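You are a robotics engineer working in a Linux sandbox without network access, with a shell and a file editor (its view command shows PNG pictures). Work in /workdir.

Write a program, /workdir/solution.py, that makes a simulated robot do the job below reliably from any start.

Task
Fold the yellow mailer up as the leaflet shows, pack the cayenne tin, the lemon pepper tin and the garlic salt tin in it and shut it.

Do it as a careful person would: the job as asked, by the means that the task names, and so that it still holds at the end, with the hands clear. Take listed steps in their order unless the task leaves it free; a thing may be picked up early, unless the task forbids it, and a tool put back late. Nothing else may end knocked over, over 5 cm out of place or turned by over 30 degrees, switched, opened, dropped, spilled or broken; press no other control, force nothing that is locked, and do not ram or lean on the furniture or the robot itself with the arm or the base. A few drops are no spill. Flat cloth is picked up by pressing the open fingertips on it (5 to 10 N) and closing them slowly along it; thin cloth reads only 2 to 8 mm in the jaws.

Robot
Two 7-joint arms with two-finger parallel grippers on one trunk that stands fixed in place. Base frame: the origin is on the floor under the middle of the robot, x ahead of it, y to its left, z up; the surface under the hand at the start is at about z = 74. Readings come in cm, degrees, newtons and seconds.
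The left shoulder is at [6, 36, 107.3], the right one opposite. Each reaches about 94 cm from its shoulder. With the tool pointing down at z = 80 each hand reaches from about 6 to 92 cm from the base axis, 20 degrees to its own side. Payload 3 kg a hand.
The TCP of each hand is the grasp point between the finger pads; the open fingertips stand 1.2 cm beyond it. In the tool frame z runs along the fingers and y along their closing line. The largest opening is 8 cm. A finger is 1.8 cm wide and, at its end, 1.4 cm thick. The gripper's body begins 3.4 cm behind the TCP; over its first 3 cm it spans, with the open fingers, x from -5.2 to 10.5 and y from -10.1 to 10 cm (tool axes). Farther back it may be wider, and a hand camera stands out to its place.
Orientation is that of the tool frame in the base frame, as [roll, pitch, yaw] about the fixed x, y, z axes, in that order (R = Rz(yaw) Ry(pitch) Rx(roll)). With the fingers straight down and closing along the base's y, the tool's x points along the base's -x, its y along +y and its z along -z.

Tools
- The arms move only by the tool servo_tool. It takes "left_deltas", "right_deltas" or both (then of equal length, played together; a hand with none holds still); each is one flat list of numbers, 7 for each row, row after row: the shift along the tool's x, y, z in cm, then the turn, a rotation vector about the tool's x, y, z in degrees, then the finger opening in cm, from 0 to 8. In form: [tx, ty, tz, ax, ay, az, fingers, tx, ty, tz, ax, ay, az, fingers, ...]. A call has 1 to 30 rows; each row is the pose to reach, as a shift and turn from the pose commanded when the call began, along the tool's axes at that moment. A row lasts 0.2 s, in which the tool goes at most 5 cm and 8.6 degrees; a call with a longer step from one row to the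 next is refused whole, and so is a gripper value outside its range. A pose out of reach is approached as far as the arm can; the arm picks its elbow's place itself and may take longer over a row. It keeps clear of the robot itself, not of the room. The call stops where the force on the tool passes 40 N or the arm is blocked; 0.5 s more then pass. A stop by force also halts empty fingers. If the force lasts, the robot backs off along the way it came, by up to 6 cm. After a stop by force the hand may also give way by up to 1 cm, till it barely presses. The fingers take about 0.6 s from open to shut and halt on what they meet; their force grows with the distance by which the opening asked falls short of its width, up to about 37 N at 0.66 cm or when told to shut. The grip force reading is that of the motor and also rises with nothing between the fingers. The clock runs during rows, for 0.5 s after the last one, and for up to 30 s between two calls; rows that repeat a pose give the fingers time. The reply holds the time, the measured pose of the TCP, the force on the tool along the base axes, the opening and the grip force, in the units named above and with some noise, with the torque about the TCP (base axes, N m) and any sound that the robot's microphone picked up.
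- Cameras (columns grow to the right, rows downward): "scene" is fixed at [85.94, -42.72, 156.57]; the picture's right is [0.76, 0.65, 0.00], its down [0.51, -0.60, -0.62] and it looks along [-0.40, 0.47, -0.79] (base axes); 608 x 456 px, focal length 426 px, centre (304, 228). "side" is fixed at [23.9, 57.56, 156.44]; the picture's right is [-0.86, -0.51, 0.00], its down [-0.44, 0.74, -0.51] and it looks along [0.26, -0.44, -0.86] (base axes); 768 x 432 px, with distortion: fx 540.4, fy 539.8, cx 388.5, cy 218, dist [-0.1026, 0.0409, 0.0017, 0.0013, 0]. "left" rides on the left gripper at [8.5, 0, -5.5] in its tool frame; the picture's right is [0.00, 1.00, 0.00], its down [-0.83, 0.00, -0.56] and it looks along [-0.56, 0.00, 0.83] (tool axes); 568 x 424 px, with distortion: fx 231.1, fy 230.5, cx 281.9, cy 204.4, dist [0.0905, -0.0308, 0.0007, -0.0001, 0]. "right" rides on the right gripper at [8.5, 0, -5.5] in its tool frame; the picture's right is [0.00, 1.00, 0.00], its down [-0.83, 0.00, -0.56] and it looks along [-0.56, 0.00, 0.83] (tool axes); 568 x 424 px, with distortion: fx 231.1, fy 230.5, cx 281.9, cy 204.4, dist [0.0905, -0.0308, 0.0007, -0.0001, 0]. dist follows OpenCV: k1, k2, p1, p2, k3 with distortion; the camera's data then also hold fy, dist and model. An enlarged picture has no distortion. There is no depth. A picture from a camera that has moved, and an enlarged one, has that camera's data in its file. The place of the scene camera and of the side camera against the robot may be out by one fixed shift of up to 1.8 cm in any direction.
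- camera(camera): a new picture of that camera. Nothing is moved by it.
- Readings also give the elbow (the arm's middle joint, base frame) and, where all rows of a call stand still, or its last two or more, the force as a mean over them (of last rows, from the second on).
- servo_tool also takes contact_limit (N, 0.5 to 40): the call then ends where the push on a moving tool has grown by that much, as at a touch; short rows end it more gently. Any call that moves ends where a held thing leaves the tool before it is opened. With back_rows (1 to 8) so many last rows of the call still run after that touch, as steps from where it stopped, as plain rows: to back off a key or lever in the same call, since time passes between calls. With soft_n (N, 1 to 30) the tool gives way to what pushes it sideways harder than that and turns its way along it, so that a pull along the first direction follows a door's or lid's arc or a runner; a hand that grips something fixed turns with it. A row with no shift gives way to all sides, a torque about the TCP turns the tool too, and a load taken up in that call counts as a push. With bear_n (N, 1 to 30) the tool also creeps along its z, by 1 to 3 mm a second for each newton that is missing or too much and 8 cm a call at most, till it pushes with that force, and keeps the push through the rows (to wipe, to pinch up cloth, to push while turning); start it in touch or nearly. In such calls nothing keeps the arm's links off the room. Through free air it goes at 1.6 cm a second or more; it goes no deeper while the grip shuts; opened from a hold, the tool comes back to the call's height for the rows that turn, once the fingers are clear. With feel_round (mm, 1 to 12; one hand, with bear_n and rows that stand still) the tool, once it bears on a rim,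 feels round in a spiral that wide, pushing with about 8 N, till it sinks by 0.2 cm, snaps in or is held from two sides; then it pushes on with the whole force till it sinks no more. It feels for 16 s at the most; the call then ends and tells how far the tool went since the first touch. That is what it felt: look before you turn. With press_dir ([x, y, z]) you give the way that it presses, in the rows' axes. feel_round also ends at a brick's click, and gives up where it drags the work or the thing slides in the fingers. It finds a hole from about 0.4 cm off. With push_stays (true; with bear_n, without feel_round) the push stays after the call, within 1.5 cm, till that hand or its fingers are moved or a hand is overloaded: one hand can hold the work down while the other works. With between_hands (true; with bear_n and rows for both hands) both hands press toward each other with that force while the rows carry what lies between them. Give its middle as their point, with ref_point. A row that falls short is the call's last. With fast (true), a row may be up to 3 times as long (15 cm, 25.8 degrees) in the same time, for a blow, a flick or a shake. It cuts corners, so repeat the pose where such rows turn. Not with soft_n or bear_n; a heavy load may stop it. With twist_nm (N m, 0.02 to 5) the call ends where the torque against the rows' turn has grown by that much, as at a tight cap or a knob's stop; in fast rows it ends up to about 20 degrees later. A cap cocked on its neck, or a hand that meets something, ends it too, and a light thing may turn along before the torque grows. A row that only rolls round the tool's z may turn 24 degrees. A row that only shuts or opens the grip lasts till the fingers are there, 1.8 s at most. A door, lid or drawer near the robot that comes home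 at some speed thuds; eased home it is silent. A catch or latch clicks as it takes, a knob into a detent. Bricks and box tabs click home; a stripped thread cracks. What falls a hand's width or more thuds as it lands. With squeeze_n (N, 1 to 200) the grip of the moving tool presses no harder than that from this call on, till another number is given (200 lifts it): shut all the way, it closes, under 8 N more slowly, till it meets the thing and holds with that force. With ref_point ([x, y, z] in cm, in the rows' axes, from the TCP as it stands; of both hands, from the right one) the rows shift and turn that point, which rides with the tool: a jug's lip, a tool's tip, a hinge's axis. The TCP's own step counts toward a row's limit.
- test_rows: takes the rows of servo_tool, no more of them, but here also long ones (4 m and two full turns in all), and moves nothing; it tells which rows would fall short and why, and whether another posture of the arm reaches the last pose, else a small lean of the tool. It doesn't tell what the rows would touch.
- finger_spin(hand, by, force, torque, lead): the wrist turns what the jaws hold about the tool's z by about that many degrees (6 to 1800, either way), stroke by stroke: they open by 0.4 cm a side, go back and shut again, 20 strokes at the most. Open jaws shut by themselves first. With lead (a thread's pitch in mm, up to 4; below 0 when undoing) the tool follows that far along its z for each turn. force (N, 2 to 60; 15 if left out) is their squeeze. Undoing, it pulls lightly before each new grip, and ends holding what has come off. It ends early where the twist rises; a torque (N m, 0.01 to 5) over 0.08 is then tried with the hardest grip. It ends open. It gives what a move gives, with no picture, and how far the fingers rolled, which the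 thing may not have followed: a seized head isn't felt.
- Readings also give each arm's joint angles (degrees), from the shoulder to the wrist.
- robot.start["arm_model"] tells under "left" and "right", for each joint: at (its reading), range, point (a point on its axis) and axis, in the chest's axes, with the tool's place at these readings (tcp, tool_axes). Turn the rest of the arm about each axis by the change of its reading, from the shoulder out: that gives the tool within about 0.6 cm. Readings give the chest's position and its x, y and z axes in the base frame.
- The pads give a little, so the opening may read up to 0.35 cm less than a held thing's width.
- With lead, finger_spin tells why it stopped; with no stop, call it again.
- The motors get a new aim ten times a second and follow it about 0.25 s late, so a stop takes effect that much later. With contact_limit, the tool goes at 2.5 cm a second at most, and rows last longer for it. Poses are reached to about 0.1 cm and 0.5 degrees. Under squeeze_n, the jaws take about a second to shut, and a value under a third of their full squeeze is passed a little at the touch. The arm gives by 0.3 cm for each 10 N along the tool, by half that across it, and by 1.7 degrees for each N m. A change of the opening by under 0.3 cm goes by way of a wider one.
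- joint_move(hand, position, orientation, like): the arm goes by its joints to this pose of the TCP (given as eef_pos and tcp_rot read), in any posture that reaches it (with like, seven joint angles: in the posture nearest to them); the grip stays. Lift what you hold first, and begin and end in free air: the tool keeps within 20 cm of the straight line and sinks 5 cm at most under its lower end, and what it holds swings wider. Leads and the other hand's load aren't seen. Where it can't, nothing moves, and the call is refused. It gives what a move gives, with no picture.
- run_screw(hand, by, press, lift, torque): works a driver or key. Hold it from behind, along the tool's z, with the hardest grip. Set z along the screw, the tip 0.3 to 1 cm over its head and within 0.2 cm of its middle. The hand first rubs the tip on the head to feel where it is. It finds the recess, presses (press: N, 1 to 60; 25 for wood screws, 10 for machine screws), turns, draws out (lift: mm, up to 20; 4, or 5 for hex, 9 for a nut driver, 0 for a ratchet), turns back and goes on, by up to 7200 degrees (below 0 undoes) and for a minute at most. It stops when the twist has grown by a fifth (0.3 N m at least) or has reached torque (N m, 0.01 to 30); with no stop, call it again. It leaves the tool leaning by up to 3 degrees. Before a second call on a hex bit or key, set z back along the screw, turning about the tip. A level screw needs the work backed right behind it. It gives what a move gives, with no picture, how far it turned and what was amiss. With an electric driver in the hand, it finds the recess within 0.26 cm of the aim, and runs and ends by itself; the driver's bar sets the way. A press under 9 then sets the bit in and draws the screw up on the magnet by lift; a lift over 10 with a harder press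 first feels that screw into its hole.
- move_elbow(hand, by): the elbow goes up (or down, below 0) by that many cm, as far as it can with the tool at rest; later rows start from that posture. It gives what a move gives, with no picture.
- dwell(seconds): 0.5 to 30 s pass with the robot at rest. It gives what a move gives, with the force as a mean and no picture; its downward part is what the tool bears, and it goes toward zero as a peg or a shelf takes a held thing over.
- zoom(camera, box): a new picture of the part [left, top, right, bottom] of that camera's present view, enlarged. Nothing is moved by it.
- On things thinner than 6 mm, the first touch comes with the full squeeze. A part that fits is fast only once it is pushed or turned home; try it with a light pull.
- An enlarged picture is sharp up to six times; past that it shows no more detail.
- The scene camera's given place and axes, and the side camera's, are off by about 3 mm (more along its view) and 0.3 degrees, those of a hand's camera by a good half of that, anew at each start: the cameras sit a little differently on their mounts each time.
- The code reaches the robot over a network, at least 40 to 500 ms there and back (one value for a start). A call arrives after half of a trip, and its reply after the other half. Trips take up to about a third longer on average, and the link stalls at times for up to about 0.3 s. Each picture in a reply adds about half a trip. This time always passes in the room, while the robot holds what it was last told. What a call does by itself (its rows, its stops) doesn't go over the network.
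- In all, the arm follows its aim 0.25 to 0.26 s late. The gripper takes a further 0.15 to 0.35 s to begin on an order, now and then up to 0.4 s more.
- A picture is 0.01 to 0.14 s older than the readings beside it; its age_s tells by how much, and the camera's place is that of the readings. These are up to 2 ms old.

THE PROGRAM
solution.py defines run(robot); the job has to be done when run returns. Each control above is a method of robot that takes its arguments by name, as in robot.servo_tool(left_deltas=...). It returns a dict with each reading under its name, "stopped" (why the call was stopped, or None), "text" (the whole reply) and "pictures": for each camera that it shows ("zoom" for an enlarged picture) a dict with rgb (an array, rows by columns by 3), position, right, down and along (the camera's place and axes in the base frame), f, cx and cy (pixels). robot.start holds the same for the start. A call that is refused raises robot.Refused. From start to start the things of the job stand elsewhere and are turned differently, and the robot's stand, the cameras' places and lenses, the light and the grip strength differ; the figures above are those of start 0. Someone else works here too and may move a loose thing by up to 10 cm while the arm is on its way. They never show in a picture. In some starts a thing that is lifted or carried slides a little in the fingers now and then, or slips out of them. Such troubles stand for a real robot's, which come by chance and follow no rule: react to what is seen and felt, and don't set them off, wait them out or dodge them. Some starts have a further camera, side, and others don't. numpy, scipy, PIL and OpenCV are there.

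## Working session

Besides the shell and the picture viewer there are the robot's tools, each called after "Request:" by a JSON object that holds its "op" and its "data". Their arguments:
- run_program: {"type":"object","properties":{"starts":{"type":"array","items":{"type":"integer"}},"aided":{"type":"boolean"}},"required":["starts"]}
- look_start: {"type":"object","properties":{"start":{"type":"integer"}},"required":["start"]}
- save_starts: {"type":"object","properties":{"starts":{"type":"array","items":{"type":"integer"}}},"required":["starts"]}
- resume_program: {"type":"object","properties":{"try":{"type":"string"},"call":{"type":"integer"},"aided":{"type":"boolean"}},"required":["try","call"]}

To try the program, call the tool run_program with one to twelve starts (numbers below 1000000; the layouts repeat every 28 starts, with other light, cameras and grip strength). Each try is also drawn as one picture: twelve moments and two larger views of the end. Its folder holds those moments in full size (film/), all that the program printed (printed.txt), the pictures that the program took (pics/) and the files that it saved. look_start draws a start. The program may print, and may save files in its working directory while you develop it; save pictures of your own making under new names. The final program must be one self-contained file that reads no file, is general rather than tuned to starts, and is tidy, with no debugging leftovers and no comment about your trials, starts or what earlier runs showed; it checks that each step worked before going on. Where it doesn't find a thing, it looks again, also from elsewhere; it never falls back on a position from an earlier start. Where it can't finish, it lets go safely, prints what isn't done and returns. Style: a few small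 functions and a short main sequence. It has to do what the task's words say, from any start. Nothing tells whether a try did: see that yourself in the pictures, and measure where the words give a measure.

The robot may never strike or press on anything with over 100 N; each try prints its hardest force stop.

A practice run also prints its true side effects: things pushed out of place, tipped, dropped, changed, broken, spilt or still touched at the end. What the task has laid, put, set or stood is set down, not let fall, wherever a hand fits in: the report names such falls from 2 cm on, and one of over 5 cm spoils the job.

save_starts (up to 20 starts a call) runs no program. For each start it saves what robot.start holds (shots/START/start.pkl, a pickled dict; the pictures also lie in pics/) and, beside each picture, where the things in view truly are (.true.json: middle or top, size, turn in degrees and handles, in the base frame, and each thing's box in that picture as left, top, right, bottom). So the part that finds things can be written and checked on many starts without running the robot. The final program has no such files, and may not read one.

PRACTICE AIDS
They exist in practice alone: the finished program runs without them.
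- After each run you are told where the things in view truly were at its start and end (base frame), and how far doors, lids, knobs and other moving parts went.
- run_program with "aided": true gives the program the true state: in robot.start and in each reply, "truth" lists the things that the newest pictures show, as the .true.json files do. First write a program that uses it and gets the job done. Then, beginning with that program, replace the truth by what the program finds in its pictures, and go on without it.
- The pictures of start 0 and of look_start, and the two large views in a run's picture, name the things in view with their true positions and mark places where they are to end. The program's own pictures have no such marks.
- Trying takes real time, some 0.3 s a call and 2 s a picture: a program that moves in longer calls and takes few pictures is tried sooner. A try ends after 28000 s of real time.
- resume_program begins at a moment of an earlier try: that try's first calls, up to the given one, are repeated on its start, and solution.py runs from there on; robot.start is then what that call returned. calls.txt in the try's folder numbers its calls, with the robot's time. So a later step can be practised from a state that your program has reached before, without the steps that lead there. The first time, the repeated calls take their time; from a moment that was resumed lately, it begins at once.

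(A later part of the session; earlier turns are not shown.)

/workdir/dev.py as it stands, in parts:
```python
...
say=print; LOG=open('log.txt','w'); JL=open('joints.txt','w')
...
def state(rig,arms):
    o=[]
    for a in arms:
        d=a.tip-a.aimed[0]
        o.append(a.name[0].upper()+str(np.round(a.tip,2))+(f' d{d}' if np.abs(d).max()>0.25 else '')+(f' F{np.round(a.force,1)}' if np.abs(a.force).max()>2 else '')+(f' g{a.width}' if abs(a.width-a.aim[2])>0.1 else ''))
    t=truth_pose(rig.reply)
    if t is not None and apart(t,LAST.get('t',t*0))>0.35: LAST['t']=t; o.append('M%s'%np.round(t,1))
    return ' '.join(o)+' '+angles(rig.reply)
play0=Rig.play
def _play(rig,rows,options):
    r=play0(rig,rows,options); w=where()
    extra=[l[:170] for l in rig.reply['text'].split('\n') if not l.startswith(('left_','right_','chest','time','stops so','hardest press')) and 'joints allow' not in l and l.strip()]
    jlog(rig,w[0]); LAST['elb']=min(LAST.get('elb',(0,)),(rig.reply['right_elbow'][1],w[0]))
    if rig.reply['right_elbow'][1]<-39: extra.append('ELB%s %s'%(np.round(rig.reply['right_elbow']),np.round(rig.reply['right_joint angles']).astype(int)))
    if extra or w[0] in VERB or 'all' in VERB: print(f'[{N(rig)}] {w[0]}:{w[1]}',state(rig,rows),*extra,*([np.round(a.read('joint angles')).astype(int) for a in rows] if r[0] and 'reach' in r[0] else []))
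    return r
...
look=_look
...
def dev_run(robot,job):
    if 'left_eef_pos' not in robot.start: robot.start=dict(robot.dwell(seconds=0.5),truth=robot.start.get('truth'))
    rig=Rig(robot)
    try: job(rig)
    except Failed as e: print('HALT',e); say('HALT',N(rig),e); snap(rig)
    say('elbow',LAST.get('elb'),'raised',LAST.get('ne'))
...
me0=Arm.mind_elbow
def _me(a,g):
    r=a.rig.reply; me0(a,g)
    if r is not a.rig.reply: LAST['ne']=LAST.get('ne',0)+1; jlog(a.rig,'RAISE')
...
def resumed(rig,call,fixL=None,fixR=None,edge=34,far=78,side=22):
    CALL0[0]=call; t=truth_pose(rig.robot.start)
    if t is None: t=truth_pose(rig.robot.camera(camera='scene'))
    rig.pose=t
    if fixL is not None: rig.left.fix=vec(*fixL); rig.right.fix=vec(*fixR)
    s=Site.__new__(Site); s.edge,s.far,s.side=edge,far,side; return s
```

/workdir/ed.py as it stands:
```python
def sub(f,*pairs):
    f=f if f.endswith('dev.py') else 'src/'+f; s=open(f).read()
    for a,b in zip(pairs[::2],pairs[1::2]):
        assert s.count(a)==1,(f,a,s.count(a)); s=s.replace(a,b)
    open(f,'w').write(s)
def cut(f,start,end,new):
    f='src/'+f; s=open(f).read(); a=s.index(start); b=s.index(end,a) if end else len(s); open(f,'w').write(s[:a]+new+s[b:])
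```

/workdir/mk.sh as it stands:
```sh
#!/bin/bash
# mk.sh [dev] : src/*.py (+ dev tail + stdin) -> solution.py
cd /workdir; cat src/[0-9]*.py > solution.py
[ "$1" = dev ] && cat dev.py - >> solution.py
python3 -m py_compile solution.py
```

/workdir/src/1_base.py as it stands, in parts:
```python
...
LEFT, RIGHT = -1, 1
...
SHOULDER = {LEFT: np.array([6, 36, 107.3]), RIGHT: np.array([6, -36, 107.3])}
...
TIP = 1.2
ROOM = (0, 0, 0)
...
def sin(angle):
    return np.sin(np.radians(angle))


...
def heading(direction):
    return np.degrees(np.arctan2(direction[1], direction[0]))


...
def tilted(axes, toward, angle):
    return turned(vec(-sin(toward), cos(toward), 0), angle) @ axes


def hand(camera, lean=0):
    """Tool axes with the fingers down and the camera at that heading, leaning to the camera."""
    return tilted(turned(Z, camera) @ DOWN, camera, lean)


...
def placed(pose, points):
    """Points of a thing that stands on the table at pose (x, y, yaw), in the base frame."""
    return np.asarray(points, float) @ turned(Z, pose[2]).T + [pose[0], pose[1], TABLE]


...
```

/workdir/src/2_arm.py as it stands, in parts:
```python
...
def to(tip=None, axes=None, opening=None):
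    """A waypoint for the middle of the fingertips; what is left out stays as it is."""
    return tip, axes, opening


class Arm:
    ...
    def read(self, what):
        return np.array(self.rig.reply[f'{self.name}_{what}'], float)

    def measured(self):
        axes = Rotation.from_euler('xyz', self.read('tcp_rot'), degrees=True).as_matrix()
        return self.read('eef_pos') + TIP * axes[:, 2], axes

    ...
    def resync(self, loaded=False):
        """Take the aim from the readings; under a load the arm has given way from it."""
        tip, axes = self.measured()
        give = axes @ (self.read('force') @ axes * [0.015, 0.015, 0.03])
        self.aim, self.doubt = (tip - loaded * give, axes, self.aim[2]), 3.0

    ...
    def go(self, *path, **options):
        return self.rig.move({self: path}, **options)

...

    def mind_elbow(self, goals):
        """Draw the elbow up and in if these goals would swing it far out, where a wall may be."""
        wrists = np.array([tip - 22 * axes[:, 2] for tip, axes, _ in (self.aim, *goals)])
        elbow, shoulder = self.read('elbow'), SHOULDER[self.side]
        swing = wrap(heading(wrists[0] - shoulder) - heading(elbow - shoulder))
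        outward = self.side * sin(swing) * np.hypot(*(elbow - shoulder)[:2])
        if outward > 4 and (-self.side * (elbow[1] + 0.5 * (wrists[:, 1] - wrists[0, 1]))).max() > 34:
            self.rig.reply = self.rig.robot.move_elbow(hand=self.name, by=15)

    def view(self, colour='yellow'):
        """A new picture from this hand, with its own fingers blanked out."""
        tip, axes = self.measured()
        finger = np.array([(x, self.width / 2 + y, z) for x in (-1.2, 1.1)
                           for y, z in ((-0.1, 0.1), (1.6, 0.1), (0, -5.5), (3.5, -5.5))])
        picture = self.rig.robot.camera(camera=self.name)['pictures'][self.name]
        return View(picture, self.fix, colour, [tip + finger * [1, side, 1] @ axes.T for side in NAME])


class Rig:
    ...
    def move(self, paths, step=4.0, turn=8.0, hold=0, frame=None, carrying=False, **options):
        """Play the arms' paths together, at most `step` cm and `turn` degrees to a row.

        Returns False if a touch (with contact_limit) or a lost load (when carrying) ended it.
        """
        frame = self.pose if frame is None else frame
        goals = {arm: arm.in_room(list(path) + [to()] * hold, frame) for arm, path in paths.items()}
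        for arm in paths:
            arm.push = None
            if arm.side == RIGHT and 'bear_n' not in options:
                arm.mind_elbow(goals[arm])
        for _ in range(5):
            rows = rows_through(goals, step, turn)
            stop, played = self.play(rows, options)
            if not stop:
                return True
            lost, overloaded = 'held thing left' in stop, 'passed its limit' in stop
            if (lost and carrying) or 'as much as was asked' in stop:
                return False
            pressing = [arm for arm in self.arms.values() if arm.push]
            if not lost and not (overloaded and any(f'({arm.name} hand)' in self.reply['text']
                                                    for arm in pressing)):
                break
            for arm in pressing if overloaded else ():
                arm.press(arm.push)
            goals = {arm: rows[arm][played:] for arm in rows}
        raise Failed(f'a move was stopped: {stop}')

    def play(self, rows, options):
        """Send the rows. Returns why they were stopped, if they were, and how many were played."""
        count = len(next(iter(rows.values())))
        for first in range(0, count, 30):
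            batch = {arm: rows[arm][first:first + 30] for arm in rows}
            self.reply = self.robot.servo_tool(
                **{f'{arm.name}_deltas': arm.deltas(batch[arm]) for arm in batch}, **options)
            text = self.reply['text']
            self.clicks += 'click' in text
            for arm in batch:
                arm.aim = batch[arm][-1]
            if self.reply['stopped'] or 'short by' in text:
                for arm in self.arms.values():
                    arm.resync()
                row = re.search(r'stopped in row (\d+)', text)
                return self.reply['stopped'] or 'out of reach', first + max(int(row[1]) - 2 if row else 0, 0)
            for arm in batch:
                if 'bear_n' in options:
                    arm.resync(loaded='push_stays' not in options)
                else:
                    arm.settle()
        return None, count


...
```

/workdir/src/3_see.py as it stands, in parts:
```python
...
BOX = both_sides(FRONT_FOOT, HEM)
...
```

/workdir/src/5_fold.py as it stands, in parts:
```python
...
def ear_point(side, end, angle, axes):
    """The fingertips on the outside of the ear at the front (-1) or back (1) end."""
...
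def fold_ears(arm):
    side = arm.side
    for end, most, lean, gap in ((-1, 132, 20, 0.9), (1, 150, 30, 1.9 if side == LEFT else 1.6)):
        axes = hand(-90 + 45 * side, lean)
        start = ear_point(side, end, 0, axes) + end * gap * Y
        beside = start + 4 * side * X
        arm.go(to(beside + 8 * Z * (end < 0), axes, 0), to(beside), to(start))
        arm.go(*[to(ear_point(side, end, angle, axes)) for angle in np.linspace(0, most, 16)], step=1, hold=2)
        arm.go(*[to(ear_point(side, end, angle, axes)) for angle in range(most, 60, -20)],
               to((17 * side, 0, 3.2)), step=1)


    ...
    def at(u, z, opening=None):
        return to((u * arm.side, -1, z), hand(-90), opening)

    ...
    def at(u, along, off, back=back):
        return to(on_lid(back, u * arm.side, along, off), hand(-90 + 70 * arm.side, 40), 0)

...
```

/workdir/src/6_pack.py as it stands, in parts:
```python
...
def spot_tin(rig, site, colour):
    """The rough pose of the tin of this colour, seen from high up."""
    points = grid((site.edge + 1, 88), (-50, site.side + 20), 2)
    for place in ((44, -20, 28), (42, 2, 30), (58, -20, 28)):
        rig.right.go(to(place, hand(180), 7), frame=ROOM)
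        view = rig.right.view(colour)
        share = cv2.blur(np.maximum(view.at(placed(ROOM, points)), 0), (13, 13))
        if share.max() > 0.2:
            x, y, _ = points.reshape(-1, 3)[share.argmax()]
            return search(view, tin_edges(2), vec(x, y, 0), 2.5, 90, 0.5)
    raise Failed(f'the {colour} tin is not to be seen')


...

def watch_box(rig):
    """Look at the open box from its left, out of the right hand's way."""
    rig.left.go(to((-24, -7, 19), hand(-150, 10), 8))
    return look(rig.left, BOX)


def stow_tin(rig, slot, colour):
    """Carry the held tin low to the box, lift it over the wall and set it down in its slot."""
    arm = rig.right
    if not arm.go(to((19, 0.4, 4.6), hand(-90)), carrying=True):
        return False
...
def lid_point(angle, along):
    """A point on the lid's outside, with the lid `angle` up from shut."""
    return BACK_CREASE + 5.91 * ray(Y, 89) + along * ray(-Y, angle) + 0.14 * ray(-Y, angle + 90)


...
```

View /workdir/pics/b.jpg

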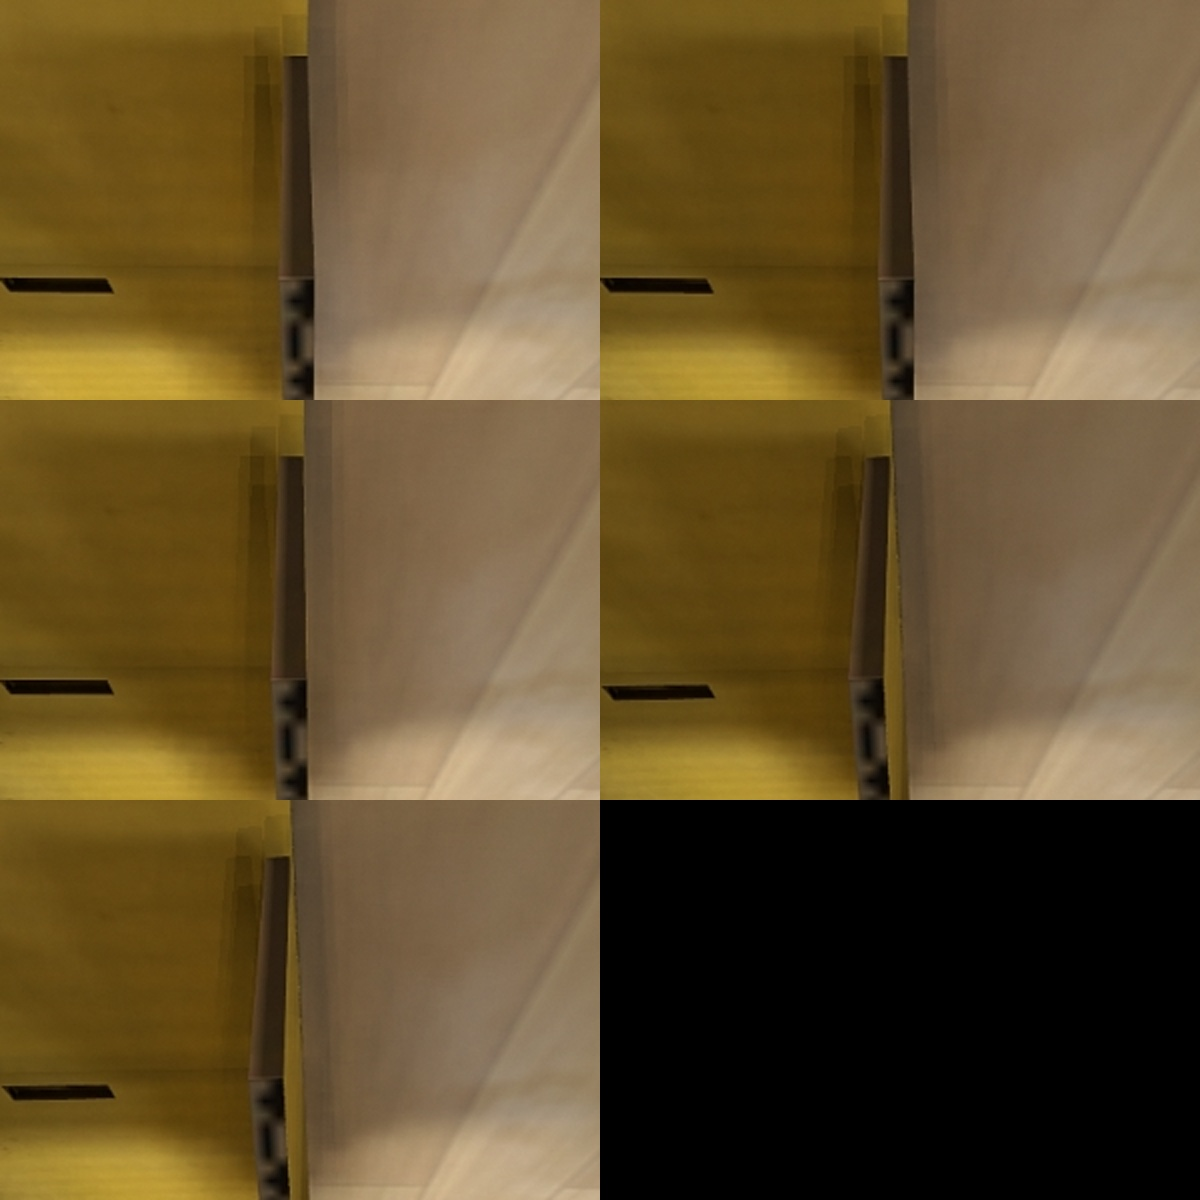

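```bash
cd /workdir; python3 - <<'E'
from ed import *
cut('2_arm.py','    def mind_elbow(self, goals):','    def view(self','''    def mind_elbow(self):
        """Draw the elbow up and in if it has swung out to the side, where a wall may be."""
        tip, axes = self.measured()
        wrist, elbow = tip - 22 * axes[:, 2] - SHOULDER[self.side], self.read('elbow') - SHOULDER[self.side]
        outward = self.side * sin(heading(wrist) - heading(elbow)) * np.hypot(*elbow[:2])
        if outward > 4 and self.side * elbow[1] < 10:
            self.rig.reply = self.rig.robot.move_elbow(hand=self.name, by=15)

    def stand_square(self, tip):
        """Go by the joints to this place over the table, fingers down, with the arm untwisted."""
        place = placed(ROOM, tip) + TIP * Z
        toward = float(heading(place - SHOULDER[self.side]))
        self.rig.reply = self.rig.robot.joint_move(hand=self.name, position=place.tolist(), orientation=[180, 0, 180],
                                                   like=[toward, -15, 0, 145, 0, 55, toward])
        self.resync()

''')
sub('2_arm.py','''            if arm.side == RIGHT and 'bear_n' not in options:
                arm.mind_elbow(goals[arm])
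''','''        wary = self.right in paths and step >= 4 and 'bear_n' not in options
''','self.play(rows, options)','self.play(rows, wary, options)',
'''    def play(self, rows, options):
        """Send the rows. Returns why they were stopped, if they were, and how many were played."""
        count = len(next(iter(rows.values())))
        for first in range(0, count, 30):
            batch = {arm: rows[arm][first:first + 30] for arm in rows}
''','''    def play(self, rows, wary, options):
        """Send the rows, if `wary` a few at a time with an eye on the right elbow.

        Returns why they were stopped, if they were, and how many were played.
        """
        count, size = len(next(iter(rows.values()))), 6 if wary else 30
        for first in range(0, count, size):
            if wary:
                self.right.mind_elbow()
            batch = {arm: rows[arm][first:first + size] for arm in rows}
''')
sub('dev.py','def _play(rig,rows,options):\n    r=play0(rig,rows,options)','def _play(rig,rows,wary,options):\n    r=play0(rig,rows,wary,options)','def _me(a,g):\n    r=a.rig.reply; me0(a,g)','def _me(a):\n    r=a.rig.reply; me0(a)')
sub('5_fold.py','''    for end, most, lean, gap in ((-1, 132, 20, 0.9), (1, 150, 30, 1.9 if side == LEFT else 1.6)):
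        axes = hand(-90 + 45 * side, lean)
''','''    for end, most, lean, roll, gap in ((-1, 132, 20, 0, 0.9), (1, 150, 29, 8, 1.9 if side == LEFT else 1.6)):
        axes = tilted(hand(-90 + 45 * side, lean), 90 - 45 * side, roll)
''')
sub('6_pack.py','''    for place in ((44, -20, 28), (42, 2, 30), (58, -20, 28)):
        rig.right.go(to(place, hand(180), 7), frame=ROOM)
''','''    rig.right.go(to((*rig.right.tip[:2], max(rig.right.tip[2], 18))))
    for place in ((44, -20, 28), (42, 2, 30), (58, -20, 28)):
        rig.right.stand_square(place)
''','''    watch_box(rig)
    return True


def shut_lid''','''    rig.left.go(to((-24, -7, 19), hand(-150, 10), 8))
    look(rig.left, BOX)
    far_corner = [[lid_point(angle, along) + u * X for along in (8.5, 9, 9.5) for u in (7.8, 8.3)]
                  for angle in range(9, 130, 4)]
    return rig.left.view().at(placed(rig.pose, far_corner)).mean(1).max() < 0.3


def shut_lid''')
sub('6_pack.py','''    rig.left.go(to((-24, -7, 19), hand(-150, 10), 8))
    look(rig.left, BOX)
''','''    watch_box(rig)
''')
E
./mk.sh dev <<'E'
def job(rig):
    resumed(rig,64); arm=rig.left; arm.aim=(*arm.aim[:2],0); axes=tilted(hand(-135,29),135,8)
    arm.go(to(ear_point(-1,1,0,axes)+1.9*Y,axes))
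    for i,a in enumerate(np.linspace(0,150,16)):
        arm.go(to(ear_point(-1,1,a,axes),axes),step=1,contact_limit=12)
        say(int(a),state(rig,[arm]))
        if np.linalg.norm(arm.force)>14: break
    arm.go(*[to(ear_point(-1,1,a,axes)) for a in range(150,60,-20)],to((-17,0,3.2)),step=1); say(state(rig,[arm]))
def run(robot): dev_run(robot,job)
E
```

```text
(no output)
```

Request:
{"op": "resume_program", "data": {"try": "086_start2", "call": 64, "aided": true}}

```text
start 2: the program ran to its end; ended at 157 s after 18 calls; force stops 0; side effects: fry mailer front is still touched; picture: runs/088_start2/film.png
truly, at the start (base frame, cm): yellow mailer middle [58.0, 17.5, 74.1], turned -17.0 degrees; cayenne tin middle [67.7, -23.8, 75.6], turned 36.0 degrees; yellow mailer inside top [58.1, 17.9, 74.3], turned -17.0 degrees; lemon pepper tin middle [63.0, -16.7, 75.6], turned 31.0 degrees; garlic salt tin middle [58.3, -9.5, 75.6], turned 37.0 degrees; small teal board middle [63.0, -16.7, 74.4], turned 33.0 degrees; yellow mailer back wall middle [60.3, 25.3, 74.1], turned to -0.0 degrees (shut 90.0, open 0.0); yellow mailer lid middle [62.6, 32.8, 74.1], turned to -0.0 degrees (shut 90.0, open 0.0); yellow mailer left lid wing middle [52.3, 36.0, 74.1], turned to 0.0 degrees (shut 90.0, open 0.0); yellow mailer left back ear middle [49.1, 28.5, 74.1], turned to 0.0 degrees (shut 90.0, open 0.0); yellow mailer tuck flap middle [64.9, 40.1, 74.1], turned to -0.0 degrees (shut 90.0, open 0.0); yellow mailer right lid wing middle [73.0, 29.7, 74.1], turned to 0.0 degrees (shut 90.0, open 0.0); yellow mailer right back ear middle [71.5, 21.7, 74.1], turned to 0.0 degrees (shut 90.0, open 0.0); yellow mailer left outer wall middle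 [45.7, 21.2, 74.1], turned to -0.0 degrees (shut 90.0, open 0.0); yellow mailer right outer wall middle [70.2, 13.8, 74.1], turned to -0.0 degrees (shut 90.0, open 0.0); yellow mailer leaflet middle [88.7, 25.4, 87.3], turned -79.0 degrees
truly, at the end (base frame, cm): yellow mailer middle [50.2, 24.0, 74.1], turned -90.0 degrees; cayenne tin middle [67.7, -23.8, 75.6], turned 36.0 degrees; yellow mailer inside top [50.6, 24.0, 74.3], turned -90.0 degrees; lemon pepper tin middle [63.0, -16.7, 75.6], turned 31.0 degrees; garlic salt tin middle [58.3, -9.5, 75.6], turned 37.0 degrees; yellow mailer left wall top middle [50.2, 40.1, 74.2], turned to -0.0 degrees (shut 90.0, open 0.0); yellow mailer left inner wall middle [50.2, 43.3, 74.2], turned to -0.0 degrees (shut 90.0, open 0.0); yellow mailer right front ear middle [44.9, 12.3, 77.0], turned to 0.1 degrees (shut 90.0, open 0.0); yellow mailer left outer wall middle [50.2, 36.8, 74.2], turned to 0.3 degrees (shut 90.0, open 0.0); yellow mailer front wall middle [44.9, 24.0, 77.1], turned to 88.9 degrees (shut 90.0, open 0.0); yellow mailer left front ear middle [47.2, 33.8, 77.0], turned to 83.0 degrees (shut 90.0, open 0.0); yellow mailer left back ear middle [54.2, 34.1, 77.5], turned to 75.4 degrees (shut 90.0, open 0.0); yellow mailer right outer wall middle [50.1, 11.2, 74.2], turned to 0.4 degrees (shut 90.0, open 0.0); yellow mailer right wall top middle [50.1, 7.9, 74.2], turned to -0.0 degrees (shut 90.0, open 0.0); yellow mailer right back ear middle [56.5, 12.3, 76.7], turned to -6.7 degrees (shut 90.0, open 0.0); yellow mailer back wall middle [56.3, 24.0, 76.9], turned to 70.2 degrees (shut 90.0, open 0.0)
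truly, parts that move: yellow mailer back wall turns from 90 (shut) to 0 (open) degrees: -0 at the start, -0 to 88.6 on the way, 70.2 at the end; yellow mailer lid turns from 90 (shut) to 0 (open) degrees: -0 at the start, -29 to -0 on the way, -29 at the end; yellow mailer left lid wing turns from 90 (shut) to 0 (open) degrees: 0 at the start, -2.8 to 0.3 on the way, -1.5 at the end; yellow mailer left back ear turns from 90 (shut) to 0 (open) degrees: 0 at the start, -6.7 to 143.5 on the way, 75.4 at the end; yellow mailer tuck flap turns from 90 (shut) to 0 (open) degrees: -0 at the start, -0 to -0 on the way, -0 at the end; yellow mailer right lid wing turns from 90 (shut) to 0 (open) degrees: 0 at the start, 0 to 0 on the way, 0 at the end; yellow mailer right back ear turns from 90 (shut) to 0 (open) degrees: 0 at the start, -6.7 to 0 on the way, -6.7 at the end; yellow mailer left outer wall turns from 90 (shut) to 0 (open) degrees: -0 at the start, -0 to 0.3 on the way, 0.3 at the end
0 L[-13.87   7.09   3.05] F[-0.3  0.5  2.6] M[ 50.2  24.1 -89.9] fw=89 lbe=10 lfe=83 rbe=-7
10 L[-13.86   6.35   3.03] F[-1.8  0.6  2.6] lbe=15
20 L[-13.76   5.76   2.98] lbe=20 llwg=-3
30 L[-13.5    5.1    3.01] lbe=28
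40 L[-13.4    4.11   2.86] lbe=36
50 L[-13.14   3.39   2.89] lbe=45
60 L[-12.85   2.83   2.82] F[-1.2  2.  -0.2] lbe=53
70 L[-12.37   2.6    2.77] lbe=64
80 L[-11.74   2.51   2.71] lbe=77
90 L[-11.11   2.58   2.69] lbe=90
100 L[-10.54   2.81   2.64] bw=89 lbe=102
110 L[-10.15   3.04   2.71] lbe=110
120 L[-9.78  3.3   2.65] bw=85 lbe=119
130 L[-8.67  2.88  2.67] lbe=130
140 L[-7.57  2.55  2.62] bw=81 lbe=137
150 L[-6.58  2.22  2.64] bw=78 l=-29 lbe=144
L[-16.95   0.01   3.18] bw=70 lbe=75
elbow (-15.21, 'dev_run') raised None
```

```bash
cd /workdir; ./mk.sh dev < full.txt
```

```text
(no output)
```

Request:
{"op": "run_program", "data": {"starts": [36,30,28,33,35,40,41,47,48,50], "aided": true}}

```text
start 36: the program ran to its end; ended at 16 s after 9 calls; force stops 1, the hardest at 40 N; side effects: none; picture: runs/089_start36/film.png
truly, at the start (base frame, cm): yellow mailer middle [47.9, 16.0, 74.2], turned -79.0 degrees; cayenne tin middle [47.6, -27.7, 75.6], turned 11.0 degrees; yellow mailer inside top [48.3, 16.1, 74.3], turned -79.0 degrees; lemon pepper tin middle [46.5, -19.2, 75.7], turned 6.0 degrees; garlic salt tin middle [45.3, -10.8, 75.7], turned 12.0 degrees; small teal board middle [46.5, -19.2, 74.4], turned 8.0 degrees; yellow mailer lid middle [63.7, 19.1, 74.2], turned to -0.0 degrees (shut 90.0, open 0.0); yellow mailer left lid wing middle [61.6, 29.7, 74.2], turned to 0.0 degrees (shut 90.0, open 0.0); yellow mailer tuck flap middle [71.1, 20.5, 74.2], turned to 0.0 degrees (shut 90.0, open 0.0); yellow mailer back wall middle [55.9, 17.6, 74.2], turned to -0.0 degrees (shut 90.0, open 0.0); yellow mailer left back ear middle [53.5, 29.1, 74.2], turned to 0.0 degrees (shut 90.0, open 0.0); yellow mailer right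 inner wall middle [51.6, -2.9, 74.1], turned to -0.0 degrees (shut 90.0, open 0.0); yellow mailer leaflet middle [89.5, 22.3, 87.3], turned -81.0 degrees; yellow mailer right lid wing middle [65.8, 8.4, 74.2], turned to 0.0 degrees (shut 90.0, open 0.0); yellow mailer right back ear middle [58.0, 6.0, 74.2], turned to -0.0 degrees (shut 90.0, open 0.0); yellow mailer right wall top middle [51.0, 0.2, 74.2], turned to -0.0 degrees (shut 90.0, open 0.0)
truly, at the end (base frame, cm): yellow mailer middle [47.6, 20.7, 74.2], turned -79.0 degrees; cayenne tin middle [47.6, -27.6, 75.6], turned 11.0 degrees; yellow mailer inside top [48.0, 20.7, 74.3], turned -79.0 degrees; lemon pepper tin middle [46.4, -19.2, 75.6], turned 6.0 degrees; garlic salt tin middle [45.2, -10.8, 75.6], turned 12.0 degrees; yellow mailer left back ear middle [53.2, 33.7, 74.2], turned to -0.0 degrees (shut 90.0, open 0.0); yellow mailer right front ear middle [42.0, 7.6, 74.2], turned to 0.2 degrees (shut 90.0, open 0.0); yellow mailer left wall top middle [44.6, 36.5, 74.2], turned to 0.1 degrees (shut 90.0, open 0.0); yellow mailer right wall top middle [50.6, 4.9, 74.2], turned to -0.0 degrees (shut 90.0, open 0.0); yellow mailer left outer wall middle [45.2, 33.2, 74.2], turned to 0.0 degrees (shut 90.0, open 0.0); yellow mailer right inner wall middle [51.3, 1.7, 74.2], turned to 0.0 degrees (shut 90.0, open 0.0); yellow mailer left inner wall middle [43.9, 39.6, 74.2], turned to 0.0 degrees (shut 90.0, open 0.0); yellow mailer right outer wall middle [50.0, 8.1, 74.2], turned to 0.0 degrees (shut 90.0, open 0.0); yellow mailer left lid wing middle [61.3, 34.4, 74.2], turned to 0.1 degrees (shut 90.0, open 0.0); yellow mailer left front ear middle [37.6, 30.7, 74.2], turned to 0.0 degrees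 (shut 90.0, open 0.0); yellow mailer right back ear middle [57.6, 10.6, 74.2], turned to 0.0 degrees (shut 90.0, open 0.0)
truly, parts that move: yellow mailer lid turns from 90 (shut) to 0 (open) degrees: -0 at the start, -0 to -0 on the way, -0 at the end; yellow mailer left lid wing turns from 90 (shut) to 0 (open) degrees: 0 at the start, 0 to 0.1 on the way, 0.1 at the end; yellow mailer tuck flap turns from 90 (shut) to 0 (open) degrees: 0 at the start, 0 to 0 on the way, 0 at the end; yellow mailer back wall turns from 90 (shut) to 0 (open) degrees: -0 at the start, -0 to -0 on the way, -0 at the end; yellow mailer left back ear turns from 90 (shut) to 0 (open) degrees: 0 at the start, 0 to 0 on the way, -0 at the end; yellow mailer right inner wall turns from 90 (shut) to 0 (open) degrees: -0 at the start, -0 to -0 on the way, 0 at the end; yellow mailer right lid wing turns from 90 (shut) to 0 (open) degrees: 0 at the start, 0 to 0 on the way, 0 at the end; yellow mailer right back ear turns from 90 (shut) to 0 (open) degrees: -0 at the start, -0 to -0 on the way, 0 at the end
HALT 7 a move was stopped: stopped in row 8 (right hand): the force on the tool passed its limit at 40 N (the readings are from after the stop); the commanded pose is now the measured one
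elbow (-35.74, 'overlook') raised None

start 30: the program ran to its end; ended at 570 s after 277 calls; force stops 0; side effects: none; picture: runs/089_start30/film.png
truly, at the start (base frame, cm): yellow mailer middle [58.0, 17.5, 74.1], turned -17.0 degrees; cayenne tin middle [67.7, -23.8, 75.6], turned 36.0 degrees; yellow mailer inside top [58.1, 17.9, 74.3], turned -17.0 degrees; lemon pepper tin middle [63.0, -16.7, 75.6], turned 31.0 degrees; garlic salt tin middle [58.3, -9.6, 75.6], turned 37.0 degrees; small teal board middle [63.0, -16.7, 74.4], turned 33.0 degrees; yellow mailer back wall middle [60.3, 25.2, 74.1], turned to -0.0 degrees (shut 90.0, open 0.0); yellow mailer front wall middle [55.6, 9.8, 74.1], turned to 0.0 degrees (shut 90.0, open 0.0); yellow mailer left outer wall middle [45.7, 21.2, 74.1], turned to -0.0 degrees (shut 90.0, open 0.0); yellow mailer left back ear middle [49.1, 28.5, 74.1], turned to 0.0 degrees (shut 90.0, open 0.0); yellow mailer left front ear middle [44.4, 13.3, 74.1], turned to -0.0 degrees (shut 90.0, open 0.0); yellow mailer left wall top middle [42.6, 22.2, 74.1], turned to -0.0 degrees (shut 90.0, open 0.0); yellow mailer lid middle [62.7, 32.8, 74.1], turned to -0.0 degrees (shut 90.0, open 0.0); yellow mailer right outer wall middle [70.2, 13.7, 74.1], turned to -0.0 degrees (shut 90.0, open 0.0); yellow mailer right back ear middle [71.5, 21.6, 74.1], turned to 0.0 degrees (shut 90.0, open 0.0); yellow mailer left lid wing middle [52.3, 36.0, 74.1], turned to 0.0 degrees (shut 90.0, open 0.0)
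truly, at the end (base frame, cm): yellow mailer middle [50.1, 22.2, 74.1], turned -90.0 degrees; cayenne tin middle [67.7, -23.8, 75.6], turned 36.0 degrees; yellow mailer inside top [50.5, 22.2, 74.3], turned -90.0 degrees; lemon pepper tin middle [63.0, -16.7, 75.6], turned 31.0 degrees; garlic salt tin middle [58.3, -9.6, 75.6], turned 37.0 degrees; small teal board middle [63.0, -16.7, 74.4], turned 33.0 degrees; yellow mailer left wall top middle [50.0, 31.8, 80.1], turned to 87.0 degrees (shut 90.0, open 0.0); yellow mailer left front ear middle [47.0, 31.7, 77.1], turned to 89.4 degrees (shut 90.0, open 0.0); yellow mailer left lid wing middle [57.3, 30.6, 85.2], turned to 100.1 degrees (shut 90.0, open 0.0); yellow mailer left outer wall middle [50.0, 32.1, 77.1], turned to 89.5 degrees (shut 90.0, open 0.0); yellow mailer left inner wall middle [50.0, 31.4, 77.2], turned to 92.3 degrees (shut 90.0, open 0.0); yellow mailer left back ear middle [53.2, 31.8, 77.2], turned to 89.4 degrees (shut 90.0, open 0.0); yellow mailer front wall middle [44.8, 22.2, 77.1], turned to 87.5 degrees (shut 90.0, open 0.0); yellow mailer lid middle [59.0, 22.3, 83.9], turned to -34.1 degrees (shut 90.0, open 0.0); yellow mailer tuck flap middle [61.7, 22.3, 90.3], turned to 48.6 degrees (shut 90.0, open 0.0); yellow mailer back wall middle [55.5, 22.3, 77.1], turned to 84.5 degrees (shut 90.0, open 0.0)
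truly, parts that move: yellow mailer back wall turns from 90 (shut) to 0 (open) degrees: -0 at the start, -0 to 145.6 on the way, 84.5 at the end; yellow mailer front wall turns from 90 (shut) to 0 (open) degrees: 0 at the start, 0 to 97.9 on the way, 87.5 at the end; yellow mailer left outer wall turns from 90 (shut) to 0 (open) degrees: -0 at the start, -0 to 90.4 on the way, 89.5 at the end; yellow mailer left back ear turns from 90 (shut) to 0 (open) degrees: 0 at the start, -25.5 to 144.4 on the way, 89.4 at the end; yellow mailer left front ear turns from 90 (shut) to 0 (open) degrees: -0 at the start, -0 to 155.4 on the way, 89.4 at the end; yellow mailer left wall top turns from 90 (shut) to 0 (open) degrees: -0 at the start, -0 to 90.2 on the way, 87 at the end; yellow mailer lid turns from 90 (shut) to 0 (open) degrees: -0 at the start, -62.5 to 30.6 on the way, -34.1 at the end; yellow mailer right outer wall turns from 90 (shut) to 0 (open) degrees: -0 at the start, -0 to 90.5 on the way, 89.5 at the end
HALT 275 the cayenne tin could not be packed
elbow (-37.42, 'watch_box') raised 7

start 28: the program ran to its end; ended at 15 s after 10 calls; force stops 1, the hardest at 40 N; side effects: none; picture: runs/089_start28/film.png
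truly, at the start (base frame, cm): yellow mailer middle [40.9, 18.7, 74.1], turned -118.0 degrees; cayenne tin middle [62.7, -19.7, 75.6], turned 156.0 degrees; yellow mailer inside top [41.3, 18.5, 74.3], turned -118.0 degrees; lemon pepper tin middle [58.8, -27.3, 75.6], turned 151.0 degrees; garlic salt tin middle [54.9, -34.8, 75.6], turned 157.0 degrees; yellow mailer left back ear middle [53.4, 25.4, 74.1], turned to 0.0 degrees (shut 90.0, open 0.0); yellow mailer left lid wing middle [60.2, 20.9, 74.1], turned to 0.0 degrees (shut 90.0, open 0.0); yellow mailer back wall middle [48.1, 15.0, 74.1], turned to -0.0 degrees (shut 90.0, open 0.0); yellow mailer left outer wall middle [46.9, 30.1, 74.1], turned to -0.0 degrees (shut 90.0, open 0.0); yellow mailer lid middle [55.1, 11.3, 74.1], turned to -0.0 degrees (shut 90.0, open 0.0); yellow mailer left wall top middle [48.4, 33.0, 74.1], turned to -0.0 degrees (shut 90.0, open 0.0); yellow mailer left inner wall middle [49.9, 35.8, 74.1], turned to -0.0 degrees (shut 90.0, open 0.0); small teal board middle [58.8, -27.3, 74.4], turned 153.0 degrees; yellow mailer leaflet middle [79.9, 16.9, 87.3], turned -103.0 degrees; yellow mailer tuck flap middle [61.8, 7.7, 74.1], turned to -0.0 degrees (shut 90.0, open 0.0); yellow mailer left front ear middle [39.3, 32.8, 74.1], turned to -0.0 degrees (shut 90.0, open 0.0)
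truly, at the end (base frame, cm): yellow mailer middle [40.9, 18.7, 74.1], turned -118.0 degrees; cayenne tin middle [62.7, -19.7, 75.6], turned 156.0 degrees; yellow mailer inside top [41.3, 18.6, 74.3], turned -118.0 degrees; lemon pepper tin middle [58.8, -27.3, 75.6], turned 151.0 degrees; garlic salt tin middle [54.9, -34.8, 75.6], turned 157.0 degrees; yellow mailer left back ear middle [53.4, 25.4, 74.1], turned to 0.0 degrees (shut 90.0, open 0.0); yellow mailer right front ear middle [28.4, 12.1, 74.1], turned to -0.0 degrees (shut 90.0, open 0.0); yellow mailer right wall top middle [33.4, 4.5, 74.2], turned to -0.0 degrees (shut 90.0, open 0.0); yellow mailer left wall top middle [48.4, 33.0, 74.2], turned to -0.0 degrees (shut 90.0, open 0.0); yellow mailer right inner wall middle [31.9, 1.7, 74.2], turned to -0.0 degrees (shut 90.0, open 0.0); yellow mailer left inner wall middle [49.9, 35.8, 74.2], turned to -0.0 degrees (shut 90.0, open 0.0); yellow mailer right outer wall middle [34.9, 7.4, 74.2], turned to 0.0 degrees (shut 90.0, open 0.0); yellow mailer left outer wall middle [46.9, 30.1, 74.2], turned to 0.0 degrees (shut 90.0, open 0.0); yellow mailer left lid wing middle [60.2, 20.9, 74.1], turned to 0.0 degrees (shut 90.0, open 0.0); yellow mailer right back ear middle [42.5, 4.6, 74.1], turned to 0.0 degrees (shut 90.0, open 0.0); yellow mailer left front ear middle [39.3, 32.8, 74.1], turned to -0.0 degrees (shut 90.0, open 0.0)
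truly, parts that move: yellow mailer left back ear turns from 90 (shut) to 0 (open) degrees: 0 at the start, 0 to 0 on the way, 0 at the end; yellow mailer left lid wing turns from 90 (shut) to 0 (open) degrees: 0 at the start, 0 to 0 on the way, 0 at the end; yellow mailer back wall turns from 90 (shut) to 0 (open) degrees: -0 at the start, -0 to -0 on the way, -0 at the end; yellow mailer left outer wall turns from 90 (shut) to 0 (open) degrees: -0 at the start, -0 to -0 on the way, 0 at the end; yellow mailer lid turns from 90 (shut) to 0 (open) degrees: -0 at the start, -0 to -0 on the way, -0 at the end; yellow mailer left wall top turns from 90 (shut) to 0 (open) degrees: -0 at the start, -0 to -0 on the way, -0 at the end; yellow mailer left inner wall turns from 90 (shut) to 0 (open) degrees: -0 at the start, -0 to -0 on the way, -0 at the end; yellow mailer tuck flap turns from 90 (shut) to 0 (open) degrees: -0 at the start, -0 to -0 on the way, -0 at the end
HALT 8 a move was stopped: stopped in row 3 (right hand): the force on the tool passed its limit at 40 N (the readings are from after the stop); the commanded pose is now the measured one
elbow (-36.04, 'overlook') raised None

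start 33: the program ran to its end; ended at 573 s after 278 calls; force stops 1, the hardest at 40 N; side effects: none; picture: runs/089_start33/film.png
truly, at the start (base frame, cm): yellow mailer middle [43.6, 19.5, 74.1], turned -26.0 degrees; cayenne tin middle [39.0, -8.6, 75.6], turned -139.0 degrees; yellow mailer inside top [43.8, 19.8, 74.3], turned -26.0 degrees; lemon pepper tin middle [44.2, -15.3, 75.6], turned -144.0 degrees; garlic salt tin middle [49.4, -22.0, 75.6], turned -138.0 degrees; yellow mailer right back ear middle [57.7, 21.5, 74.1], turned to 0.0 degrees (shut 90.0, open 0.0); yellow mailer back wall middle [47.2, 26.8, 74.1], turned to -0.0 degrees (shut 90.0, open 0.0); yellow mailer right lid wing middle [60.4, 29.2, 74.1], turned to 0.0 degrees (shut 90.0, open 0.0); yellow mailer lid middle [50.7, 33.9, 74.1], turned to -0.0 degrees (shut 90.0, open 0.0); yellow mailer right outer wall middle [55.2, 13.9, 74.1], turned to -0.0 degrees (shut 90.0, open 0.0); yellow mailer right wall top middle [58.1, 12.4, 74.1], turned to -0.0 degrees (shut 90.0, open 0.0); yellow mailer tuck flap middle [54.0, 40.7, 74.1], turned to -0.0 degrees (shut 90.0, open 0.0); yellow mailer right inner wall middle [61.0, 11.0, 74.1], turned to -0.0 degrees (shut 90.0, open 0.0); yellow mailer leaflet middle [78.8, 28.2, 87.3], turned -101.0 degrees; yellow mailer right front ear middle [50.7, 7.2, 74.1], turned to -0.0 degrees (shut 90.0, open 0.0); yellow mailer left lid wing middle [40.9, 38.7, 74.1], turned to 0.0 degrees (shut 90.0, open 0.0)
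truly, at the end (base frame, cm): yellow mailer middle [46.6, 22.1, 74.1], turned -90.0 degrees; cayenne tin middle [39.0, -8.6, 75.6], turned -139.0 degrees; yellow mailer inside top [47.0, 22.1, 74.3], turned -90.0 degrees; lemon pepper tin middle [44.2, -15.3, 75.6], turned -144.0 degrees; garlic salt tin middle [49.4, -22.0, 75.6], turned -138.0 degrees; small teal board middle [44.2, -15.3, 74.4], turned -142.0 degrees; yellow mailer right wall top middle [46.6, 12.6, 80.1], turned to 87.6 degrees (shut 90.0, open 0.0); yellow mailer right outer wall middle [46.6, 12.2, 77.1], turned to 89.5 degrees (shut 90.0, open 0.0); yellow mailer right front ear middle [43.5, 12.6, 77.1], turned to 89.4 degrees (shut 90.0, open 0.0); yellow mailer right inner wall middle [46.6, 13.0, 77.2], turned to 91.7 degrees (shut 90.0, open 0.0); yellow mailer right lid wing middle [54.1, 13.7, 85.2], turned to 98.1 degrees (shut 90.0, open 0.0); yellow mailer left wall top middle [46.5, 31.6, 80.1], turned to 87.2 degrees (shut 90.0, open 0.0); yellow mailer right back ear middle [49.8, 12.6, 77.2], turned to 89.4 degrees (shut 90.0, open 0.0); yellow mailer left front ear middle [43.4, 31.6, 77.1], turned to 89.4 degrees (shut 90.0, open 0.0); yellow mailer left lid wing middle [54.0, 30.5, 85.2], turned to 98.9 degrees (shut 90.0, open 0.0); yellow mailer left outer wall middle [46.5, 32.0, 77.1], turned to 89.5 degrees (shut 90.0, open 0.0)
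truly, parts that move: yellow mailer right back ear turns from 90 (shut) to 0 (open) degrees: 0 at the start, -22.9 to 144.5 on the way, 89.4 at the end; yellow mailer back wall turns from 90 (shut) to 0 (open) degrees: -0 at the start, -0 to 144.6 on the way, 83.2 at the end; yellow mailer right lid wing turns from 90 (shut) to 0 (open) degrees: 0 at the start, 0 to 172 on the way, 98.1 at the end; yellow mailer lid turns from 90 (shut) to 0 (open) degrees: -0 at the start, -62.3 to 28.9 on the way, -33.9 at the end; yellow mailer right outer wall turns from 90 (shut) to 0 (open) degrees: -0 at the start, -0 to 90.5 on the way, 89.5 at the end; yellow mailer right wall top turns from 90 (shut) to 0 (open) degrees: -0 at the start, -0 to 91.8 on the way, 87.6 at the end; yellow mailer tuck flap turns from 90 (shut) to 0 (open) degrees: -0 at the start, -0.6 to 93.5 on the way, 47.8 at the end; yellow mailer right inner wall turns from 90 (shut) to 0 (open) degrees: -0 at the start, -0 to 110.7 on the way, 91.7 at the end
HALT 276 the cayenne tin could not be packed
elbow (-37.36, 'watch_box') raised 8

start 35: the program ran to its end; ended at 647 s after 289 calls; force stops 0; side effects: none; picture: runs/089_start35/film.png
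truly, at the start (base frame, cm): yellow mailer middle [56.6, 24.3, 74.1], turned 163.0 degrees; cayenne tin middle [73.3, -22.4, 75.6], turned 61.0 degrees; yellow mailer inside top [56.5, 23.9, 74.3], turned 163.0 degrees; lemon pepper tin middle [66.2, -17.9, 75.6], turned 56.0 degrees; garlic salt tin middle [59.0, -13.3, 75.6], turned 62.0 degrees; small teal board middle [66.2, -17.9, 74.4], turned 58.0 degrees; yellow mailer back wall middle [54.3, 16.5, 74.1], turned to -0.0 degrees (shut 90.0, open 0.0); yellow mailer front wall middle [59.0, 32.0, 74.1], turned to 0.0 degrees (shut 90.0, open 0.0); yellow mailer right outer wall middle [44.4, 28.0, 74.1], turned to -0.0 degrees (shut 90.0, open 0.0); yellow mailer right back ear middle [43.1, 20.1, 74.1], turned to 0.0 degrees (shut 90.0, open 0.0); yellow mailer right front ear middle [47.8, 35.3, 74.1], turned to -0.0 degrees (shut 90.0, open 0.0); yellow mailer right wall top middle [41.3, 29.0, 74.1], turned to -0.0 degrees (shut 90.0, open 0.0); yellow mailer lid middle [51.9, 8.9, 74.1], turned to -0.0 degrees (shut 90.0, open 0.0); yellow mailer left outer wall middle [68.9, 20.5, 74.1], turned to -0.0 degrees (shut 90.0, open 0.0); yellow mailer left back ear middle [65.5, 13.2, 74.1], turned to 0.0 degrees (shut 90.0, open 0.0); yellow mailer right lid wing middle [41.6, 12.1, 74.1], turned to 0.0 degrees (shut 90.0, open 0.0)
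truly, at the end (base frame, cm): yellow mailer middle [49.9, 22.1, 74.1], turned -90.0 degrees; cayenne tin middle [73.3, -22.4, 75.6], turned 61.0 degrees; yellow mailer inside top [50.3, 22.1, 74.3], turned -90.0 degrees; lemon pepper tin middle [66.2, -17.9, 75.6], turned 56.0 degrees; garlic salt tin middle [59.0, -13.3, 75.6], turned 62.0 degrees; small teal board middle [66.2, -17.9, 74.4], turned 58.0 degrees; yellow mailer left wall top middle [49.9, 31.6, 80.1], turned to 87.9 degrees (shut 90.0, open 0.0); yellow mailer left front ear middle [46.8, 31.6, 77.1], turned to 89.4 degrees (shut 90.0, open 0.0); yellow mailer left lid wing middle [57.4, 30.5, 85.2], turned to 98.9 degrees (shut 90.0, open 0.0); yellow mailer left outer wall middle [49.9, 32.0, 77.1], turned to 89.5 degrees (shut 90.0, open 0.0); yellow mailer left inner wall middle [49.9, 31.3, 77.2], turned to 91.3 degrees (shut 90.0, open 0.0); yellow mailer left back ear middle [53.1, 31.6, 77.2], turned to 89.4 degrees (shut 90.0, open 0.0); yellow mailer front wall middle [44.6, 22.1, 77.1], turned to 87.0 degrees (shut 90.0, open 0.0); yellow mailer lid middle [59.0, 22.1, 83.8], turned to -34.2 degrees (shut 90.0, open 0.0); yellow mailer tuck flap middle [61.9, 22.2, 90.2], turned to 47.7 degrees (shut 90.0, open 0.0); yellow mailer back wall middle [55.4, 22.1, 77.1], turned to 83.6 degrees (shut 90.0, open 0.0)
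truly, parts that move: yellow mailer back wall turns from 90 (shut) to 0 (open) degrees: -0 at the start, -0 to 144.5 on the way, 83.6 at the end; yellow mailer front wall turns from 90 (shut) to 0 (open) degrees: 0 at the start, 0 to 95.9 on the way, 87 at the end; yellow mailer right outer wall turns from 90 (shut) to 0 (open) degrees: -0 at the start, -0 to 90.4 on the way, 89.5 at the end; yellow mailer right back ear turns from 90 (shut) to 0 (open) degrees: 0 at the start, -22.5 to 144.9 on the way, 89.4 at the end; yellow mailer right front ear turns from 90 (shut) to 0 (open) degrees: -0 at the start, -0 to 151.5 on the way, 89.4 at the end; yellow mailer right wall top turns from 90 (shut) to 0 (open) degrees: -0 at the start, -0 to 92.4 on the way, 87.8 at the end; yellow mailer lid turns from 90 (shut) to 0 (open) degrees: -0 at the start, -61.9 to 31.8 on the way, -34.2 at the end; yellow mailer left outer wall turns from 90 (shut) to 0 (open) degrees: -0 at the start, -0 to 90.4 on the way, 89.5 at the end
HALT 287 the cayenne tin could not be packed
elbow (-37.28, 'watch_box') raised 6

start 40: the program ran to its end; ended at 44 s after 24 calls; force stops 1, the hardest at 40 N; side effects: none; picture: runs/089_start40/film.png
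truly, at the start (base frame, cm): yellow mailer middle [50.3, 18.9, 74.1], turned -89.0 degrees; cayenne tin middle [80.7, -22.1, 75.6], turned 90.0 degrees; yellow mailer inside top [50.7, 18.9, 74.3], turned -89.0 degrees; lemon pepper tin middle [72.2, -21.7, 75.6], turned 85.0 degrees; garlic salt tin middle [63.7, -21.2, 75.6], turned 91.0 degrees; yellow mailer front wall middle [42.3, 18.7, 74.1], turned to 0.0 degrees (shut 90.0, open 0.0); yellow mailer left outer wall middle [50.1, 31.7, 74.1], turned to -0.0 degrees (shut 90.0, open 0.0); yellow mailer left front ear middle [42.2, 30.5, 74.1], turned to -0.0 degrees (shut 90.0, open 0.0); yellow mailer back wall middle [58.5, 19.0, 74.1], turned to -0.0 degrees (shut 90.0, open 0.0); yellow mailer left wall top middle [50.1, 35.0, 74.1], turned to -0.0 degrees (shut 90.0, open 0.0); yellow mailer left back ear middle [58.1, 30.8, 74.1], turned to 0.0 degrees (shut 90.0, open 0.0); yellow mailer right front ear middle [42.6, 7.0, 74.1], turned to -0.0 degrees (shut 90.0, open 0.0); yellow mailer right outer wall middle [50.6, 6.1, 74.1], turned to -0.0 degrees (shut 90.0, open 0.0); yellow mailer left inner wall middle [50.0, 38.2, 74.1], turned to -0.0 degrees (shut 90.0, open 0.0); yellow mailer right back ear middle [58.5, 7.3, 74.1], turned to 0.0 degrees (shut 90.0, open 0.0); yellow mailer lid middle [66.4, 19.2, 74.1], turned to -0.0 degrees (shut 90.0, open 0.0)
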